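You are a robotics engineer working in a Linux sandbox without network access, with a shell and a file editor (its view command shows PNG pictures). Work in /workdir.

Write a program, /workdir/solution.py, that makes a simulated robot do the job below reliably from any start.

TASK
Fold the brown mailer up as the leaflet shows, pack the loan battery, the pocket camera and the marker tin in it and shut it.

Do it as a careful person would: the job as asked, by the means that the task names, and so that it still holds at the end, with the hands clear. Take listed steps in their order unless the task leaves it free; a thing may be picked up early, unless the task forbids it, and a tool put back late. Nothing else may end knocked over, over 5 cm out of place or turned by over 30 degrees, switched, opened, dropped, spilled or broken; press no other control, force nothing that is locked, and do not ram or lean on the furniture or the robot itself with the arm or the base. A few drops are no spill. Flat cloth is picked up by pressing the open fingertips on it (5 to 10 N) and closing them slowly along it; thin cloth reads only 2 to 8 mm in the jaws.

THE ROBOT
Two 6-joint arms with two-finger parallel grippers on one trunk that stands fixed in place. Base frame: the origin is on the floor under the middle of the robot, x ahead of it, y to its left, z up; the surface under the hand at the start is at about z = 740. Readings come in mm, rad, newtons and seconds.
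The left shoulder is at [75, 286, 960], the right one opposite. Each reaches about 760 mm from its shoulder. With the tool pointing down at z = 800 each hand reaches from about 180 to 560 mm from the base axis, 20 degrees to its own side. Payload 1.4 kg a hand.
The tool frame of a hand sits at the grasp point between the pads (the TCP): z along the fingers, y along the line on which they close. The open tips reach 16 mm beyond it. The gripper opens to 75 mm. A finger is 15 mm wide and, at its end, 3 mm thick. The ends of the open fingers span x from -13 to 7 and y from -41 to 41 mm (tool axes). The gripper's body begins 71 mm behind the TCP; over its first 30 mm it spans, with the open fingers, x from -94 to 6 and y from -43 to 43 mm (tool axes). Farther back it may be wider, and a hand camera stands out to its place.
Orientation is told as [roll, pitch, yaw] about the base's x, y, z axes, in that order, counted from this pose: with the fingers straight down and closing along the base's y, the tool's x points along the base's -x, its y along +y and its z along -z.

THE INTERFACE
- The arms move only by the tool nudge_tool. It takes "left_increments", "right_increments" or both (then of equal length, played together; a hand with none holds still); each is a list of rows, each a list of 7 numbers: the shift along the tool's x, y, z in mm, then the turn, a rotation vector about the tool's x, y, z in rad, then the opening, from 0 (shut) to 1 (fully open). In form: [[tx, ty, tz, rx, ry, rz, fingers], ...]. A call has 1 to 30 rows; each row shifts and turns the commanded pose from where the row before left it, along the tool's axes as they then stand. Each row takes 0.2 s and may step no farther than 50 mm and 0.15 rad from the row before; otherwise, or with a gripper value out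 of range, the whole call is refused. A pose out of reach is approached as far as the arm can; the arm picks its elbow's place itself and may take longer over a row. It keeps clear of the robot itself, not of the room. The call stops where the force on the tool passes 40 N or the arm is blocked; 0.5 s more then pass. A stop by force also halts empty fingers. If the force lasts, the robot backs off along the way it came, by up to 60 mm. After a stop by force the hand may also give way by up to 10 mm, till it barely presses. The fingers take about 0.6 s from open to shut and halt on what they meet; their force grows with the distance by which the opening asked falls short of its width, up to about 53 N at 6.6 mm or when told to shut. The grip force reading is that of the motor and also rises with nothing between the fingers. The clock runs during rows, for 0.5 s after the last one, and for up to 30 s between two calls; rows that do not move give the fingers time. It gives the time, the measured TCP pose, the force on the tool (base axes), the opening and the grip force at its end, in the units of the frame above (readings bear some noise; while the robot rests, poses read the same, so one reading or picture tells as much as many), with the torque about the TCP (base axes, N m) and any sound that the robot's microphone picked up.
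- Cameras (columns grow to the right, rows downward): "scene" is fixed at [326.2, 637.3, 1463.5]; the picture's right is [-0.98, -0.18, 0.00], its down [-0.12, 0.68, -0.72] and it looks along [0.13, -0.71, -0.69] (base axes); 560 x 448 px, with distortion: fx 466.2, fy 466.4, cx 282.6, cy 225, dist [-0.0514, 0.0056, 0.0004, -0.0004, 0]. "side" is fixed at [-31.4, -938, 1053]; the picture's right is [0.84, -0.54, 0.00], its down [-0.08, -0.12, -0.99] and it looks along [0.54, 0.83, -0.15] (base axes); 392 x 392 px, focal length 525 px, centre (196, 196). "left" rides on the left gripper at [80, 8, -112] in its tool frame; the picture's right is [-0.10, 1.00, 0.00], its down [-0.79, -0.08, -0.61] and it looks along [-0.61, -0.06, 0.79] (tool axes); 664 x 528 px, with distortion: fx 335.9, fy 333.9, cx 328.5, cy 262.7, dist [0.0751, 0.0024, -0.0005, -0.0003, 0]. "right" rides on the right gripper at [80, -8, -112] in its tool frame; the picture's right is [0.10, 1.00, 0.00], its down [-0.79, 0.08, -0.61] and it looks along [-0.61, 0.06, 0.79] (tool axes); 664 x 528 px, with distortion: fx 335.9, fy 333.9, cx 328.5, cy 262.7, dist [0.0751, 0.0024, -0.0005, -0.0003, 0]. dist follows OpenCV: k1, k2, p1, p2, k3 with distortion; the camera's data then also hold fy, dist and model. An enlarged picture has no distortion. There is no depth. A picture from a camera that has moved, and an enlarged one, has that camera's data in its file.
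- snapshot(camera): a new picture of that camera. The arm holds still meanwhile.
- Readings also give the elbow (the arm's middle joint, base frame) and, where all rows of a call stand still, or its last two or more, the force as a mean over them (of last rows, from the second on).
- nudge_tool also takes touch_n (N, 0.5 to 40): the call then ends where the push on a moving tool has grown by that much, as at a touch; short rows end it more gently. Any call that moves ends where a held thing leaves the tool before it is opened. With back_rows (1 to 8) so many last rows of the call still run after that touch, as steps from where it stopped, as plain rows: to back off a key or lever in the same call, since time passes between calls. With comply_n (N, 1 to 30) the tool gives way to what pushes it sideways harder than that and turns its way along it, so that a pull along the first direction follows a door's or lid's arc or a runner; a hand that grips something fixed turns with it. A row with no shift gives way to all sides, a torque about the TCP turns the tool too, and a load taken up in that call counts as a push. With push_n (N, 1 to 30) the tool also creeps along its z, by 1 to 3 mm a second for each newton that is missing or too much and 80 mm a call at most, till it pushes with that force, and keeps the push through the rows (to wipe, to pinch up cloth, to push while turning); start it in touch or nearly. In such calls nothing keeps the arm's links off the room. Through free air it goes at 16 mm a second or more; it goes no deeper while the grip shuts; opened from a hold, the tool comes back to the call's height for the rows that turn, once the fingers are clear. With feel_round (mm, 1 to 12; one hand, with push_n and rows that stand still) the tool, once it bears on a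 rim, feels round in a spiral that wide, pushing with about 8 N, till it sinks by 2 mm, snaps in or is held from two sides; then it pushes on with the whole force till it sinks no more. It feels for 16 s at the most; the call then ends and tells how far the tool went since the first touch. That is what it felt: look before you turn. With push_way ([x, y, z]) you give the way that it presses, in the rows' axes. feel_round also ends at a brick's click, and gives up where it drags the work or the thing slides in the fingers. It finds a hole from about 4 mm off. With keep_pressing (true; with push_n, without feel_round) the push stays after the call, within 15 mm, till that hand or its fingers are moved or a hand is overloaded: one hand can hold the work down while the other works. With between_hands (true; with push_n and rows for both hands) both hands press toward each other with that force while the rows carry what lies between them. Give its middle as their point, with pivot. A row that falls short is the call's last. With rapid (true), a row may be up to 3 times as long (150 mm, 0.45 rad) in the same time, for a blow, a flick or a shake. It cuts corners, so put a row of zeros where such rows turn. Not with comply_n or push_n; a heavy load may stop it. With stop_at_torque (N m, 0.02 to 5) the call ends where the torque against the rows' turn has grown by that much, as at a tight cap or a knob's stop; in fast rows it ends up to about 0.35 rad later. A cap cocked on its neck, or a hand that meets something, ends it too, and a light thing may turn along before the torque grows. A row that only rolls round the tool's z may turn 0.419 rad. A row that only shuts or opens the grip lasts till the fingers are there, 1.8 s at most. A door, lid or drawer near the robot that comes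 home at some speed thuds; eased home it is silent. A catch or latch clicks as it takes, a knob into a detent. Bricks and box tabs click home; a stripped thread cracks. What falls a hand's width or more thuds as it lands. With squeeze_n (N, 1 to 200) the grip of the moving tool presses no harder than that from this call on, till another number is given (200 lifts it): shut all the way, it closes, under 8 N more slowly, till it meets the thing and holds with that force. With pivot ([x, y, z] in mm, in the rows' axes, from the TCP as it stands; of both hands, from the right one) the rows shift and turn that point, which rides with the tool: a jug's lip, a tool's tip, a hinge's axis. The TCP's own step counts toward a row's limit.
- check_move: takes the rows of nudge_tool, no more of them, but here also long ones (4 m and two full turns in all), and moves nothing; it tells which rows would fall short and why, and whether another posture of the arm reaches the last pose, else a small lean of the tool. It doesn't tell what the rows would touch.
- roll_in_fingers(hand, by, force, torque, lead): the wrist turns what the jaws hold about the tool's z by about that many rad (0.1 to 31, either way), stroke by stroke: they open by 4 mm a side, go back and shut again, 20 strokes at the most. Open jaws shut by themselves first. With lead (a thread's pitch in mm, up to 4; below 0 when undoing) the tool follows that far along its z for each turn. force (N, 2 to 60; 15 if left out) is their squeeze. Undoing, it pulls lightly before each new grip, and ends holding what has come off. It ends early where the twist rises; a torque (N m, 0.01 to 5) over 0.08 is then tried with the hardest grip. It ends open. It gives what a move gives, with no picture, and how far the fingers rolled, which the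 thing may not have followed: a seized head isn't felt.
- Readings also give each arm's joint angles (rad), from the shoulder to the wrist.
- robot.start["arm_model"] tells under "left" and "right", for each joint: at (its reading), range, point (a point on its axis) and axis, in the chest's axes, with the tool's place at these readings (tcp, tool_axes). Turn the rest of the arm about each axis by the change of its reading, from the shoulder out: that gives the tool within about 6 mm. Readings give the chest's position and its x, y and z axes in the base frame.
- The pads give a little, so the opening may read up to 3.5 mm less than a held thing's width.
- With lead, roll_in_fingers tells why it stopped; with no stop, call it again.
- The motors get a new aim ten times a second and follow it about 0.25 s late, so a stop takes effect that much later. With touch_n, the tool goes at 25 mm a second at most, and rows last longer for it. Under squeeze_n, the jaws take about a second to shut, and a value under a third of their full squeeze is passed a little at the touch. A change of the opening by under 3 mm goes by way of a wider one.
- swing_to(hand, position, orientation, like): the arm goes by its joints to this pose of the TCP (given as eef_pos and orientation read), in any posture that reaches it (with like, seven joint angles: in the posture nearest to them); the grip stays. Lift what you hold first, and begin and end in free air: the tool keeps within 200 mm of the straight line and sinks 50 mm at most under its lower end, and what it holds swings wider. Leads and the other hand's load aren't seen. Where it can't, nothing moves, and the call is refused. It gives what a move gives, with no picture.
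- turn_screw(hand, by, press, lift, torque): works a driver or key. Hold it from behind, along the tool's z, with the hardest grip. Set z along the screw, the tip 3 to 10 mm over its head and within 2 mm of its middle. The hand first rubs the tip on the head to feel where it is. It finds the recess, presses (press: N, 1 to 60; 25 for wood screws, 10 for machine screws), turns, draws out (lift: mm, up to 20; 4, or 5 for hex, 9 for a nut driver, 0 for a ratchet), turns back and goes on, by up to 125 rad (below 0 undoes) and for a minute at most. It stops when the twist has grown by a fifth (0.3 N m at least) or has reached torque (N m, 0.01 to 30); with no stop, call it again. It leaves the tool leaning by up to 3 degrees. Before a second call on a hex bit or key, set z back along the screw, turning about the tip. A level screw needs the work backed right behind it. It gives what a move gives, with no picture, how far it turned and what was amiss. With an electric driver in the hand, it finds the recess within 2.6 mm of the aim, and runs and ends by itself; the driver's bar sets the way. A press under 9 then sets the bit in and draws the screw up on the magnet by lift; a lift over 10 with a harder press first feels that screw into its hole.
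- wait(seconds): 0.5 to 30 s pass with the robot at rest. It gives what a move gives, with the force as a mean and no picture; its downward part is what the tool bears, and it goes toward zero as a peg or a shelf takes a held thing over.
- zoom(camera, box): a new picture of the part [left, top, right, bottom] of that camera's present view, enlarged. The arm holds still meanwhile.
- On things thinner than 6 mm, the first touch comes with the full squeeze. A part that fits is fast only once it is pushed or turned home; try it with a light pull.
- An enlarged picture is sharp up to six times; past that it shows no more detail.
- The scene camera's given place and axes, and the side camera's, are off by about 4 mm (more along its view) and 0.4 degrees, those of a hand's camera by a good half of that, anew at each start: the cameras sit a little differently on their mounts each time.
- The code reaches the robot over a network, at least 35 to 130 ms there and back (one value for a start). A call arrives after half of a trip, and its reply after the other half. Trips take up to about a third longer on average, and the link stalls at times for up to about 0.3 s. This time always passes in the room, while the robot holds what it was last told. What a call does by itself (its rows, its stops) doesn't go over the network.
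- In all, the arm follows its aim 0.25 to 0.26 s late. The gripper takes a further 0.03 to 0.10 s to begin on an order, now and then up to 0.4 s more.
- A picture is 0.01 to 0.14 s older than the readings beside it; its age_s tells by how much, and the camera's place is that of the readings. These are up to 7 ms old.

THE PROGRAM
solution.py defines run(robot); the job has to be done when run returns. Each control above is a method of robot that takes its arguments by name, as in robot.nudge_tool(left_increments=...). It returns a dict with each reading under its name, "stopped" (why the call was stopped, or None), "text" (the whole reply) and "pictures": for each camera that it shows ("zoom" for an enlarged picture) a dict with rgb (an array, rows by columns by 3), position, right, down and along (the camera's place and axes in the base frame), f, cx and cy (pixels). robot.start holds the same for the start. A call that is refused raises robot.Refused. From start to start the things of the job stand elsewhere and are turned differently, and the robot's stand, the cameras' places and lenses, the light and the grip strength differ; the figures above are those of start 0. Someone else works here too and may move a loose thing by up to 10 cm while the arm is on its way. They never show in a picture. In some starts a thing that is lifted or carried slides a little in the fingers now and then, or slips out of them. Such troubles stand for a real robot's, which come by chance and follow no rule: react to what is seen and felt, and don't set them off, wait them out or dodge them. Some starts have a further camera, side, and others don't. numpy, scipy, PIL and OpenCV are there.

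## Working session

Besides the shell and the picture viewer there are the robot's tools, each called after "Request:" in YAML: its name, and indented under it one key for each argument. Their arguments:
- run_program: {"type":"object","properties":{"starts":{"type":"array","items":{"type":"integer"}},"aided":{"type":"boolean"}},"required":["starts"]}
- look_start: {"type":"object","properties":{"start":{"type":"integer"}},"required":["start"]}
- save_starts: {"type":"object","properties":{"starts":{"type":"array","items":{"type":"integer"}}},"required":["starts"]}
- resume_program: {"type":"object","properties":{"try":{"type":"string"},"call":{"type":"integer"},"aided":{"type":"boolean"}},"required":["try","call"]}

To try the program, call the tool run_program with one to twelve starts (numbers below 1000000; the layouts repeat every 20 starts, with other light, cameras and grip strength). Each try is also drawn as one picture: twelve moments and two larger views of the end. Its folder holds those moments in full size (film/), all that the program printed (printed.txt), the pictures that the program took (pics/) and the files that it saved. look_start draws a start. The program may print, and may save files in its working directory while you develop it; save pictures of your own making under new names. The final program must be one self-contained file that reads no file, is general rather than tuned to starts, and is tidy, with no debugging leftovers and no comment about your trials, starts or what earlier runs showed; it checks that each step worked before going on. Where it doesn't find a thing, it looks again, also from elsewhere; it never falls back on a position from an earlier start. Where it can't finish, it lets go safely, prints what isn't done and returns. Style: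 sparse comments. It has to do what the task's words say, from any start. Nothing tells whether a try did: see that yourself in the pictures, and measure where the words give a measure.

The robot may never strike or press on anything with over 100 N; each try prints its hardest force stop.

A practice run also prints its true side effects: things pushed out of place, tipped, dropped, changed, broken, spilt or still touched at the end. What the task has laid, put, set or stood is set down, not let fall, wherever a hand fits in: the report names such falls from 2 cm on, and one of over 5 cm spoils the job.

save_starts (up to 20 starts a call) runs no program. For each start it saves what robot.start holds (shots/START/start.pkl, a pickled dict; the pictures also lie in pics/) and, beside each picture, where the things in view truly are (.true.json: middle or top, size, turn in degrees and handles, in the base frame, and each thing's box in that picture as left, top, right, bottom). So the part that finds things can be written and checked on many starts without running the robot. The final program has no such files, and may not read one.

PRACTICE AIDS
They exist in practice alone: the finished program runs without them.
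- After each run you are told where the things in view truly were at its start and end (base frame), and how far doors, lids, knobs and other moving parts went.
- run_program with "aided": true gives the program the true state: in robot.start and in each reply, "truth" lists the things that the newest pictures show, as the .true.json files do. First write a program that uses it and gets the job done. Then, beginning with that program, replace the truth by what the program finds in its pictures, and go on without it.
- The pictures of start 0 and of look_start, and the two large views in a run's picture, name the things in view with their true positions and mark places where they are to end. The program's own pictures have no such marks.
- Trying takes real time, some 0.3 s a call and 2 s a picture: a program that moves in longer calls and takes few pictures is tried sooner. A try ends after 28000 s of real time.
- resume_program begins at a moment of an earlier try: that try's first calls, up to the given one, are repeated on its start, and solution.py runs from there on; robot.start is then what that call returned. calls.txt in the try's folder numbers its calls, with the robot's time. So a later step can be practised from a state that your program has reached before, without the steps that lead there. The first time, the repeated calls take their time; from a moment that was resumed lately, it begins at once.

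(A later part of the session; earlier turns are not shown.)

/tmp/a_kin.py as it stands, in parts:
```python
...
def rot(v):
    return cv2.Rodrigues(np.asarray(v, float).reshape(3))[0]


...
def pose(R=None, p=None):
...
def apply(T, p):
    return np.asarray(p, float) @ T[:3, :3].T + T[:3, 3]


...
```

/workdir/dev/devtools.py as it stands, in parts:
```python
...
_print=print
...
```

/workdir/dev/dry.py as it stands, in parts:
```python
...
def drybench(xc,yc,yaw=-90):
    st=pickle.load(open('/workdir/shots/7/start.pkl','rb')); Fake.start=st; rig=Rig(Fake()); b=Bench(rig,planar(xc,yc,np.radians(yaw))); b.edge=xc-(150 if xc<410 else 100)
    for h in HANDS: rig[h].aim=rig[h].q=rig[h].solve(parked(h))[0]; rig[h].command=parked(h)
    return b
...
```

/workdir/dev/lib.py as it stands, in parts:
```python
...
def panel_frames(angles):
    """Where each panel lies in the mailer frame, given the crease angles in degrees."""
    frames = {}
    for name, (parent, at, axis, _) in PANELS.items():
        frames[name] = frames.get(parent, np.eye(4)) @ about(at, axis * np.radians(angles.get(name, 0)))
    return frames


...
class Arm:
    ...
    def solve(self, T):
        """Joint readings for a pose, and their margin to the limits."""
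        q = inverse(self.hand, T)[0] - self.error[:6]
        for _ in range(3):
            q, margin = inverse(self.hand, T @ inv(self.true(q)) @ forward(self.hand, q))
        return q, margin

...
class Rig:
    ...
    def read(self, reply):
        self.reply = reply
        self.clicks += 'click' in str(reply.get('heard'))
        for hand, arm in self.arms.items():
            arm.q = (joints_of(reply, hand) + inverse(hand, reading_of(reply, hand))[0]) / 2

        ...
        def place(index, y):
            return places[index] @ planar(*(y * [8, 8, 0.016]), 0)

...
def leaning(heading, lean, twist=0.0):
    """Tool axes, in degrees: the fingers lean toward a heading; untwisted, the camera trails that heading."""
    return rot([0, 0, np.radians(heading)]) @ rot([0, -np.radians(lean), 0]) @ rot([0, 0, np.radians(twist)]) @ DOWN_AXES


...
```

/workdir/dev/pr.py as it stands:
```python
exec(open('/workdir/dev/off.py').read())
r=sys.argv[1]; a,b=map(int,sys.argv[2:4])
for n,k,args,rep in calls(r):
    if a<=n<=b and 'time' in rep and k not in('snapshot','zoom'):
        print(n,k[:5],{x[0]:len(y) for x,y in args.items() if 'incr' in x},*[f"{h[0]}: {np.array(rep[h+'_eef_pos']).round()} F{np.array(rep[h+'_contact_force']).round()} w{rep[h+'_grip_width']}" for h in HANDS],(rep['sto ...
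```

```bash
cd /workdir/dev; grep -v "support\|settle\|corner" ../runs/071_start32/notes.txt | cut -c1-150 | sed -E 's/ tilt 0//; s/ +/ /g; s/0\.[0-9]s t=[0-9]+//' | head -80
```

```text
 577 STEP fold the tuck flap
 591 SEE F=88 B=84 lid=-6 t+=92 w+=93 fe-=90 be-=90 o-=90 t-=90 i-=91 w-=93 | moved -1,2,1 | err -1.0,-1.6,-0.0  
 597 SEE tuck=60 fe+=89 o+=89 i+=87 | moved 1,2,0 | err -0.2,-1.9,-0.4  
 597 STEP tuck the flap in
 600 FAULT (6, 0, 1)
 SHORT 601 right hand out of reach, approached as far as the arm can: row 16 (row 16: joint 4 at its end (1 is at the shoulder); short by 19.0 mm an
 steered 42 [12.1 -0. 6.4] [0. 0. 0.] 31.7 (56, 90) {'lid': 57, 'tuck': 93}
 steered 48 [ 7.5 -0. 4.2] [8.4 0. 4.5] 31.9 (50, 100) {'lid': 61, 'tuck': 99}
While trying to tuck the flap in: the lid does not follow the fingers
 618 SEE lid=32 | moved -1,2,1 | err 0.1,-0.2,-0.9  
 618 STEP open the lid again
 630 SEE lid=11 tuck=51 w+=90 i-=89 | moved -0,2,1 | err -0.1,-1.6,0.7 lid:-3 tuck:+9 w-:+4  TRACKBAD
 630 STEP fold the tuck flap
 644 SEE lid=-1 w+=93 | moved -1,4,1 | err -1.3,-1.6,-0.7 w-:+3  
 650 SEE tuck=60 | moved 1,1,1 | err -0.8,-0.5,-0.7  
 650 STEP tuck the flap in
 653 FAULT (-6, 4, 1)
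 steered 42 [-0.9 0. 2.8] [0. 0. 0.] 30.4 (56, 103) {'lid': 57, 'tuck': 85}
 steered 48 [-1.3 -0. 0.9] [-0.6 0. 1.9] 30.4 (48, 103) {'lid': 60, 'tuck': 85}
While trying to tuck the flap in: the lid does not follow the fingers
 668 SEE lid=29 | moved 1,1,1 | err -1.0,0.0,-0.8  
 668 STEP open the lid again
 680 SEE lid=4 tuck=51 w+=91 | moved -1,3,3 | err -0.2,-1.0,-0.6 tuck:+19  TRACKBAD
 680 STEP fold the tuck flap
 694 SEE lid=-2 w+=93 | moved -2,3,2 | err -0.8,-1.8,-0.8  
 700 SEE tuck=60 | moved 1,2,1 | err -0.9,-1.8,-0.9  
 700 STEP tuck the flap in
 703 FAULT (0, 0, 0)
 steered 42 [-24.4 -0. -21.3] [0. 0. 0.] 44.7 (12, 77) {'lid': 12, 'tuck': 76}
While trying to tuck the flap in: the lid does not follow the fingers
 724 SEE lid=4 | moved 1,-0,-0 | err -0.6,-1.0,-0.7 tuck:-4 w-:+3  
 724 STEP fold the tuck flap
 738 SEE | moved -0,1,1 | err -1.0,-1.1,-0.3  
 744 SEE tuck=58 | moved 1,1,0 | err -0.9,-0.9,-0.4  
 744 STEP tuck the flap in
 747 FAULT (0, 0, 0)
 steered 42 [1.9 0. 4.5] [0. 0. 0.] 30.6 (66, 66) {'lid': 71, 'tuck': 61}
 steered 48 [-0.8 0. -0.7] [1.3 0. 3.1] 30.6 (68, 66) {'lid': 73, 'tuck': 61}
While trying to tuck the flap in: the lid does not follow the fingers
 763 SEE lid=40 tuck=60 | moved -0,1,0 | err 0.2,-0.8,-0.7  
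FAILED could not tuck the flap in shut_lid<<lambda><guarded
END t 1462.8 calls 763 cpu 6
```

```bash
cd /workdir/dev; grep "settle\|SHORT" ../runs/071_start32/notes.txt | cut -c1-260 | tr -s ' ' | head -30; grep -c settle ../runs/070_start32/notes.txt; python3 pr.py 71s32 703 720 | cut -c1-130; python3 pr.py 71s32 747 757 | cut -c1-130; python3 pr.py 70s32 657 665 | cut -c1-130; cat > t36.py <<'EOF'
import sys; __name__='x'; exec(open('/workdir/dev/dry.py').read())
for xc in (385,405,430):
  b=drybench(xc,0)
  for L in (44,38,32):
    out=''
    for lean in (-12,0,15,30):
      for row in ((-5,44),(14,92)):
        angles={'back':88,'lid':row[0],'tuck':row[1]}
        point=apply(panel_frames(angles)['tuck'],[-15,230,0])+[0,25,0]
        R=b.place[:3,:3]@rot([np.radians(lean),0,0])@leaning(180,L); q,m=b.rig['right'].solve(pose(R,apply(b.place,point)-R@[6,0,15.6])); out+=f' {lean}:{m:.2f}'
    _print(xc,L,out)
EOF
python3 t36.py; grep -n "STIFFNESS =\|JOINT_LOW\b.*=\|JOINT_HIGH.*=" a_kin.py
```

```text
 SHORT 601 right hand out of reach, approached as far as the arm can: row 16 (row 16: joint 4 at its end (1 is at the shoulder); short by 19.0 mm and 0.0 rad)
 601 settle right True 22.5
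 602 settle right True 22.3
 704 settle right False 6.9
 705 settle right False 7.0
 706 settle right False 7.0
 708 settle right False 6.5
 709 settle right False 6.5
 710 settle right False 6.5
0
703 nudge {'l': 2} l: [362. 106. 808.] F[ 1. -1.  6.] w0.0 r: [ 357. -105.  938.] F[0. 1. 0.] w74.8 
704 nudge {'r': 15} l: [362. 106. 808.] F[-1.  0.  7.] w0.0 r: [480.  16. 929.] F[-2. -1.  0.] w49.8 
705 wait {} l: [362. 106. 808.] F[-0. -0.  7.] w0.0 r: [480.  17. 929.] F[-1. -1. -1.] w49.8 
706 wait {} l: [362. 106. 808.] F[-0. -1.  7.] w0.0 r: [480.  17. 929.] F[-0. -0. -1.] w49.8 
707 nudge {'r': 1} l: [362. 106. 808.] F[ 0. -0.  6.] w0.0 r: [480.  15. 929.] F[1. 1. 0.] w49.8 
708 wait {} l: [362. 106. 808.] F[-0.  0.  6.] w0.0 r: [480.  15. 928.] F[0. 0. 0.] w49.8 
709 wait {} l: [362. 106. 808.] F[-0.  1.  7.] w0.0 r: [480.  15. 928.] F[-1.  0.  0.] w49.8 
710 wait {} l: [362. 106. 808.] F[ 0. -0.  6.] w0.0 r: [480.  15. 928.] F[-0.  1.  0.] w49.8 
711 nudge {'r': 1} l: [362. 106. 808.] F[-0. -1.  7.] w0.0 r: [480.  16. 930.] F[-1. -0. -0.] w49.8 
712 wait {} l: [362. 106. 808.] F[-2.  0.  7.] w0.0 r: [480.  16. 930.] F[-2.  0. -0.] w49.8 
713 nudge {'r': 3} l: [362. 106. 808.] F[-0. -1.  7.] w0.0 r: [479.  16. 912.] F[-0. -1.  0.] w49.8 
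714 nudge {'r': 22} l: [362. 106. 808.] F[ 1. -0.  6.] w0.0 r: [433.  21. 880.] F[ 1. -4.  7.] w44.8 
715 nudge {'r': 1} l: [362. 106. 808.] F[1. 0. 6.] w0.0 r: [432.  21. 879.] F[ 1. -3.  8.] w44.7 
717 nudge {'r': 16} l: [362. 106. 808.] F[0. 1. 8.] w0.0 r: [434.  20. 980.] F[-0.  0. -1.] w67.8 
718 nudge {'r': 8} l: [362. 106. 808.] F[-1.  1.  8.] w0.0 r: [ 427.  -19. 1033.] F[-0.  0. -0.] w74.4 
719 nudge {'l': 9} l: [359. 152. 855.] F[ 1. -0. -0.] w0.0 r: [ 427.  -19. 1033.] F[1. 0. 0.] w74.4 
720 nudge {'r': 8} l: [359. 152. 855.] F[-1. -2. -1.] w0.0 r: [ 358. -102.  937.] F[-1. -1. -1.] w74.4 
747 nudge {'l': 2} l: [362. 108. 808.] F[ 1. -0.  6.] w0.0 r: [ 356. -103.  938.] F[0. 0. 0.] w75.0 
748 nudge {'r': 15} l: [362. 108. 808.] F[0. 1. 7.] w0.0 r: [476.  21. 933.] F[-1.  0. -0.] w49.9 
749 nudge {'r': 3} l: [362. 108. 808.] F[ 0. -0.  7.] w0.0 r: [478.  22. 921.] F[ 1.  1. -0.] w49.9 
750 nudge {'r': 21} l: [362. 108. 808.] F[1. 0. 7.] w0.0 r: [404.  21. 854.] F[0. 2. 2.] w30.6 
751 nudge {'r': 1} l: [362. 108. 808.] F[1. 1. 7.] w0.0 r: [404.  20. 853.] F[-0.  0.  2.] w30.6 
753 nudge {'r': 2} l: [362. 108. 808.] F[ 0. -0.  7.] w0.0 r: [400.  20. 851.] F[-2.  0.  3.] w30.6 
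756 nudge {'r': 13} l: [362. 108. 808.] F[ 1. -0.  7.] w0.0 r: [403.  21. 954.] F[ 1.  2. -1.] w67.1 
757 nudge {'r': 8} l: [362. 108. 808.] F[ 1. -0.  7.] w0.0 r: [ 397.  -19. 1009.] F[ 0. -1. -0.] w75.0 
657 nudge {'l': 2} l: [365. 107. 807.] F[-2.  0.  8.] w0.3 r: [ 349. -110.  936.] F[-0. -0. -1.] w75.0 
658 nudge {'r': 13} l: [365. 106. 807.] F[-0.  0.  7.] w0.3 r: [500.  19. 949.] F[4. 2. 1.] w50.1 
659 nudge {'r': 2} l: [365. 106. 807.] F[-0. -0.  7.] w0.3 r: [499.  17. 924.] F[2. 0. 0.] w50.1 
660 nudge {'r': 5} l: [365. 106. 807.] F[-0. -1.  7.] w0.3 r: [468.  17. 913.] F[-1. -0.  1.] w50.1 
662 nudge {'r': 6} l: [365. 106. 807.] F[-0. -1.  7.] w0.3 r: [422.  14. 884.] F[-0.  1.  2.] w48.1 
664 nudge {'r': 5} l: [365. 106. 807.] F[ 1. -0.  7.] w0.3 r: [405.  15. 862.] F[-0.  0.  1.] w31.2 
385 44  -12:0.26 -12:0.72 0:0.66 0:0.91 15:1.02 15:1.06 30:1.05 30:0.91
385 38  -12:0.09 -12:0.58 0:0.50 0:0.87 15:1.01 15:1.17 30:1.07 30:0.98
385 32  -12:-0.07 -12:0.41 0:0.34 0:0.74 15:0.86 15:1.09 30:1.09 30:1.06
405 44  -12:0.08 -12:0.58 0:0.49 0:0.90 15:1.00 15:1.04 30:1.03 30:0.99
405 38  -12:-0.08 -12:0.41 0:0.33 0:0.81 15:0.86 15:1.15 30:1.05 30:1.05
405 32  -12:-0.24 -12:0.24 0:0.18 0:0.65 15:0.71 15:1.06 30:1.06 30:1.12
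430 44  -12:-0.14 -12:0.36 0:0.27 0:0.76 15:0.79 15:1.02 30:1.01 30:1.05
430 38  -12:-0.30 -12:0.19 0:0.12 0:0.61 15:0.66 15:1.12 30:1.02 30:1.07
430 32  -12:-0.45 -12:0.03 0:-0.02 0:0.45 15:0.52 15:0.98 30:1.04 30:1.08
16:STIFFNESS = np.array([80.0, 80, 80, 10, 10, 10])
17:JOINT_LOW = np.array([-2.583, -1.535, 0.035, -1.535, 0.035, -2.059])
18:JOINT_HIGH = np.array([3.019, 2.059, 3.054, 1.535, 3.106, 2.059])
```

```bash
cd /workdir/dev; ls; wc -l [a-k]_*.py; cat build.py
```

```text
__pycache__
a_kin.py
ang.py
att.py
b_model.py
build.py
c1.py
c2.py
c2b.py
c3.py
c4.py
c5.py
c_vision.py
d_rig.py
devtools.py
dry.py
e1.py
e_setup.py
ed1.py
f_track.py
fit_004_start1.pkl
fit_004_start16.pkl
g_bench.py
geo.py
h_items.py
i_fold.py
it1.py
it2.py
j_shut.py
k_job.py
kin0.py
lag.py
lag2.py
lag3.py
lag4.py
lag5.py
lib.py
low.npy
mont.py
nn.py
off.py
old
ov.py
p10.py
p11.py
p12.py
p13.py
p14.py
p15.py
p16.py
p17.py
p18.py
p19.py
p2.py
p20.py
p3.py
p4.py
p5.py
p6.py
p7.py
p8.py
p9.py
pr.py
q.py
rho.py
rig0.py
s1.py
s2.py
s3.py
s4.py
sets.pkl
t1.py
t10.py
t11.py
t12.py
t13.py
t14.py
t15.py
t16.py
t17.py
t18.py
t19.py
t2.py
t20.py
t21.py
t22.py
t23.py
t24.py
t25.py
t26.py
t27.py
t28.py
t29.py
t3.py
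t30.py
t31.py
t32.py
t33.py
t34.py
t35.py
t36.py
t4.py
t5.py
t6.py
t7.py
t8.py
t9.py
tr.py
x1.py
x10.py
x11.py
x12.py
x13.py
x14.py
x2.py
x3.py
x4.py
x5.py
x6.py
x7.py
x8.py
x9.py
   154 a_kin.py
    77 b_model.py
   167 c_vision.py
   252 d_rig.py
    80 e_setup.py
   186 f_track.py
   249 g_bench.py
   473 h_items.py
   365 i_fold.py
   210 j_shut.py
   193 k_job.py
  2406 total
import sys,glob
parts=sorted(glob.glob('/workdir/dev/[a-k]_*.py'))
src=''.join(open(p).read() for p in parts)
open('/workdir/dev/lib.py','w').write(src)
if len(sys.argv)>1:
    if sys.argv[1]=='final': open('/workdir/solution.py','w').write(src)
    else: open('/workdir/solution.py','w').write(src+'\n'+open('/workdir/dev/devtools.py').read()+'\n'+open('/workdir/dev/'+sys.argv[1]).read())
```

```bash
cd /workdir/dev; cat j_shut.py
```

```text
# ---------------------------------------------------------------- shutting

# Back wall, lid, tuck flap, opening, push on the flap, push on the lid. The fingers close on the fold before the wings meet the walls.
STEERING = ((88, 8, 73, 50, 0.9, 0), (91, 13, 80, 50, 1.3, 0), (91, 14, 92, 48, 1.9, 0), (91, 15, 102, 34, 2.3, 0.1),
            (91, 18, 106, 30, 2.4, 1.2), (91, 42, 108, 31, 2.5, 1.4))


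def fold_tuck(bench, s):
    """Pinches the tuck flap by its corner and turns it forward; the lid is leant back, so that the wrist can follow."""
    def at(lid, tuck, push):
        F = bench.place @ panel_frames({**bench.angles, 'lid': lid, 'tuck': tuck})['tuck']
        R = F[:3, :3] @ tool_axes([-s * 0.94, -0.34, 0], [0, -1, 0])
        return pose(R, apply(F, [s * 68, 224, CARD / 2]) - R @ TIP), bench.push(s, 0, push, 0)
    start, most, end = (bench.angles['lid'], min(bench.angles['tuck'], 58), 0), (-24, 107, 1.0), (-6, 62, 0)
    clamp(bench, -s)
    bench.bring(s, at(*start)[0] @ pose(p=[0, 0, -45]), 0.7, 0)
    bench.go(s, at(*start), step=15)
    bench.pinch(s)
    bench.go(s, *[at(*row) for row in through((start, most))])
    show(bench, 'tuck over')
    bench.rig.wait(8)
    bench.go(s, *[at(*row) for row in through((most, end))])
    bench.go(s, 0.2, at(*end)[0] @ pose(p=[0, 0, -60]))
    bench.angles.update(lid=-5, tuck=58)


def open_lid(bench, s):
    """Pushes a lid that has sunk back by its tuck flap, so far that it springs to upright."""
    def at(lid, force=0.0):
        return bench.behind(s, 'tuck', {**bench.angles, 'lid': lid, 'tuck': 52}, (60, 220), LID_ATTITUDE, force, face=1)
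    lid = bench.angles['lid']
    weigh_down(bench, -s)
    first, far = at(lid + 10)[0], -6 - 0.55 * lid
    bench.bring(s, shifted(first, bench.push(s, 60, 0, 0)), 0.0, 0, 130)
    bench.go(s, first, step=12)
    bench.go(s, *[at(a, 0.5) for a in np.linspace(lid, far, 10)], step=10)
    show(bench, 'lid back')
    bench.rig.wait(5)
    bench.go(s, *[at(a) for a in np.linspace(far, 18, 5)], step=12)
    bench.shift(s, 70, 0, 0)
    bench.angles['lid'] = 5


def start_wing(bench, s):
    clamp(bench, -s)
    bend_wing(bench, s, 70)


def fold_wing(bench, s):
    """The leading finger takes the wing round, the other passes behind the lid, and the jaws press the fold."""
    rig, hand, name = bench.rig, HAND[s], 'wing' + MARK[s]
    bench.ensure('start a wing', lambda a: a[name] > 22, lambda: start_wing(bench, s), {name: (-20, 70)})
    clamp(bench, -s)
    lid = panel_frames(bench.angles)['lid']

    def at(angle, radius, off, force=0.0, open_to=None):
        out, up = way(angle)
        point = apply(lid, [87.4 + radius * out + off * up, 143, radius * up - off * out])
        width = 0 if open_to is None else radius * up - off * out + open_to
        return (bench.tip(s, point, (90, 66, 0), (-2, width / 2 + 1.2, 15.6)), width / 75,
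                bench.push(s, *(force * lid[:3, :3] @ [-up, 0, out])))
    bench.bring(s, shifted(at(0, 65, 6)[0], bench.push(s, 0, -15, 0)), 0.0, 0, 90)
    bench.go(s, at(0, 60, 8), at(5, 33, 6), step=15)
    bench.go(s, *[at(a, 30, 2, 0.9) for a in (25, 40, 55)], step=7)
    bench.go(s, *[at(a, 29, 2, 1.3, 14) for a in (70, 85, 100, 115, 130)], step=6)
    shut = bench.tip(s, apply(lid, [62, 143, 4]), (90, 66, 0), (-2, 0, 15.6))
    rig.play({hand: rig.line(hand, at(140, 30, 2, 1.0, 9), (shut, 0.1, FREE), step=4) + [(shut, 0.0, FREE)] * 5}, squeeze_n=12)
    show(bench, 'wing shut %.1f' % rig.width(hand))
    doubled = rig.width(hand) > 2.5
    bench.go(s, at(130, 30, 2, 0, 10), at(105, 36, 3, 0, 10), at(80, 40, 6, 0, 10), step=8)
    bench.shift(s, 45, 0, 15)
    bench.angles[name] = 94 if doubled else 20


def weigh_down(bench, s):
    """Holds the box by the front end of a side wall, out of the lid's way."""
    if bench.holds.get(s) != 'corner':
        bench.bring(s, bench.tip(s, (91, -41, 55), (88, 57, -90), (0, -2.4, 15.6)), 0.0, 20, 100)
        bench.go(s, -8 * UP)
        note('corner', bench.reached(s, (0, -2.4, 15.6)))
        bench.holds[s] = 'corner'


def fork(bench, s, angles, panel, along, width, lean):
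    """The open fingers stand astride the lid's front edge: one tip bears on the tuck flap or the lid, so far from that edge."""
    side = 1 if panel == 'tuck' else -1
    point = apply(panel_frames({**bench.angles, **angles})[panel], [15 * -s, 202.2 + side * along, 0]) + side * width / 2 * vec(0, *way(lean))
    R = bench.place[:3, :3] @ rot([np.radians(lean), 0, 0]) @ leaning(90 + s * 90, 44)
    return pose(R, apply(bench.place, point) - R @ [6, 0, 15.6]), width / 75


def steering(bench, s, back, lid, tuck, width=31, on_tuck=2.5, on_lid=1.4):
    angles = {'back': back, 'lid': lid, 'tuck': tuck}
    frames = panel_frames(angles)
    return (*fork(bench, s, angles, 'tuck', 28, width, max(-12, back + lid + tuck / 2 - 180)),
            bench.place[:3, :3] @ (on_tuck * frames['tuck'][:3, 2] + on_lid * frames['lid'][:3, 2]))


def lid_profile(bench, s):
    """The angles of lid and tuck flap, from their outline in the picture of the hand that steers them."""
    view = bench.rig.look(HAND[s])
    points = apply(view.place, [(x, y, 100) for x in range(-60, 90, 3) for y in range(-72, 0, 3)])
    rgb = view.colours(view.project(points[None]))[0]
    votes = np.where(is_card(rgb), 1, -1.0 * (is_mat(rgb) | (rgb.max(1) > 110)))

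    def fit(angles):
        frames = stacked(bench.place, {**bench.angles, 'back': 91, 'lid': angles[0], 'tuck': angles[1]})
        return votes @ np.isfinite(first_hits(frames, view.place[:3, 3], points))
    lid, tuck = max(itertools.product(range(10, 81, 6), range(40, 131, 10)), key=fit)
    return max(itertools.product(range(lid - 6, lid + 7, 2), range(tuck - 12, tuck + 13, 3)), key=fit)


def steer_lid(bench, s, tuck=112):
    """One finger lowers the lid while the other keeps the tuck flap inside the front wall. Bent much farther, it would not hold."""
    rig, hand = bench.rig, HAND[s]
    start = bench.angles['back'], bench.angles['lid'], 44, 50, 0, 0
    bench.bring(s, steering(bench, s, *start)[0], 50 / 75, 20, 225)
    bench.go(s, *[steering(bench, s, *row) for row in through((start, (*start[:2], 62, 50, 0.3, 0), *STEERING))], step=10)
    lid, trim = 42, np.zeros(3)
    for _ in range(11):
        T, *rest = steering(bench, s, 91, lid, tuck)
        bench.go(s, (shifted(T, trim), *rest), step=4)
        miss = (T - rig[hand].pose)[:3, 3] * [1, 0, 1]
        show(bench, 'steered %d %s %s %.1f %s' % (lid, miss, trim, rig.width(hand), lid_profile(bench, s)))
        if rig.width(hand) > 36 or np.linalg.norm(miss) > 17 or lid == 48 and sum(lid_profile(bench, s)) < 138:
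            break
        trim = np.clip(trim + 0.7 * miss, -16, 16)
        if lid == 72:
            return
        if lid != 54 or np.linalg.norm(miss) < 2.5:
            lid += 6
    bench.go(s, (rig[hand].pose, FREE), 0.9, shifted(rig[hand].pose, 100 * UP), step=10)
    bench.angles['lid'] = 0.5 * lid
    raise Mishap('the lid does not follow the fingers')


def tuck_in(bench, s):
    def on_lid(lid, force, width=50, lean=10):
        return *fork(bench, s, {'back': 91, 'lid': lid}, 'lid', 28, width, lean), -force * UP
    weigh_down(bench, -s)
    steer_lid(bench, s)
    bench.go(s, on_lid(74, 2, 35, 24), on_lid(76, 2), step=4)
    bench.angles.update(back=91, lid=76, tuck=97)
    show(bench, 'entered, opened')
    lift_off(bench, -s)
    bench.go(s, *[on_lid(a, f) for a, f in ((82, 3), (87, 4), (90, 6), (91, 9))], step=3)
    hold_shut(bench, s)


def lift_off(bench, s):
    if bench.holds.get(s) == 'corner':
        bench.shift(s, 12, 0, 12, step=8)
        bench.shift(s, 40, 0, 30)


def lid_gap(bench):
    """Looks along the box from both sides: how far the lid's front corner stands above the far wall, in mm."""
    gaps = []
    for s in HAND:
        bench.watch(s, (80, 51))
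        view = bench.rig.look(HAND[s])
        column = [(-87 * s, v, z) for v in (-44, -40) for z in range(52, 76)]
        gaps.append(is_card(view.colours(view.project(apply(bench.place, column)[None]))).sum() / 2 - 4.5)
    note('gaps', gaps)
    return min(gaps)


def hold_shut(bench, s):
    """Keeps the lid down till its crease has taken a set, and gives it time to show whether it stays."""
    bench.angles.update(back=91, lid=90, tuck=90)
    show(bench, 'pressed')
    bench.rig.wait(30)
    bench.shift(s, 0, 0, 45, step=5)
    show(bench, 'released')
    bench.rig.wait(10)
    if lid_gap(bench) > 6:
        bench.angles.update(lid=55, tuck=48)


def press_lid(bench, s):
    def at(lid, force=0.0):
        return bench.behind(s, 'lid', {**bench.angles, 'back': 91, 'lid': lid}, (10, 186), (60, 35, 0), force)
    bench.bring(s, at(min(bench.angles['lid'], 84) - 6)[0], 0.0, 15, 130)
    bench.go(s, *[at(a, f) for a, f in ((82, 2), (87, 3), (90, 6), (91, 9))], step=3)
    hold_shut(bench, s)


def fold_wings(bench, s):
    for side in (s, -s):
        name = 'wing' + MARK[side]
        bench.ensure(f'fold the {HAND[side]} wing', lambda a: a[name] > 88, lambda: fold_wing(bench, side), {name: (0, 125)})
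        if side == s:
            unclamp(bench, -s)
            bench.inspect()


def shut_lid(bench, s):
    for _ in range(4):
        if bench.angles['lid'] < 68:
            bench.ensure('open the lid again', lambda a: a['lid'] < 17, lambda: open_lid(bench, s), {'lid': (-15, 60), 'tuck': (0, 70)})
            bench.ensure('fold the tuck flap', lambda a: a['tuck'] > 35, lambda: fold_tuck(bench, s), {'lid': (-20, 25), 'tuck': (0, 70)}, due=True)
            unclamp(bench, -s)
            bench.inspect()
            bench.ensure('tuck the flap in', lambda a: a['lid'] > 68, lambda: tuck_in(bench, s), {'lid': (0, 95), 'tuck': (30, 110)}, 1, False)
        bench.ensure('press the lid shut', lambda a: a['lid'] < 68 or lid_gap(bench) < 3.5, lambda: press_lid(bench, s), {'lid': (40, 95)})
        if bench.angles['lid'] >= 68:
            return
    raise Unfinished('could not tuck the flap in')
```

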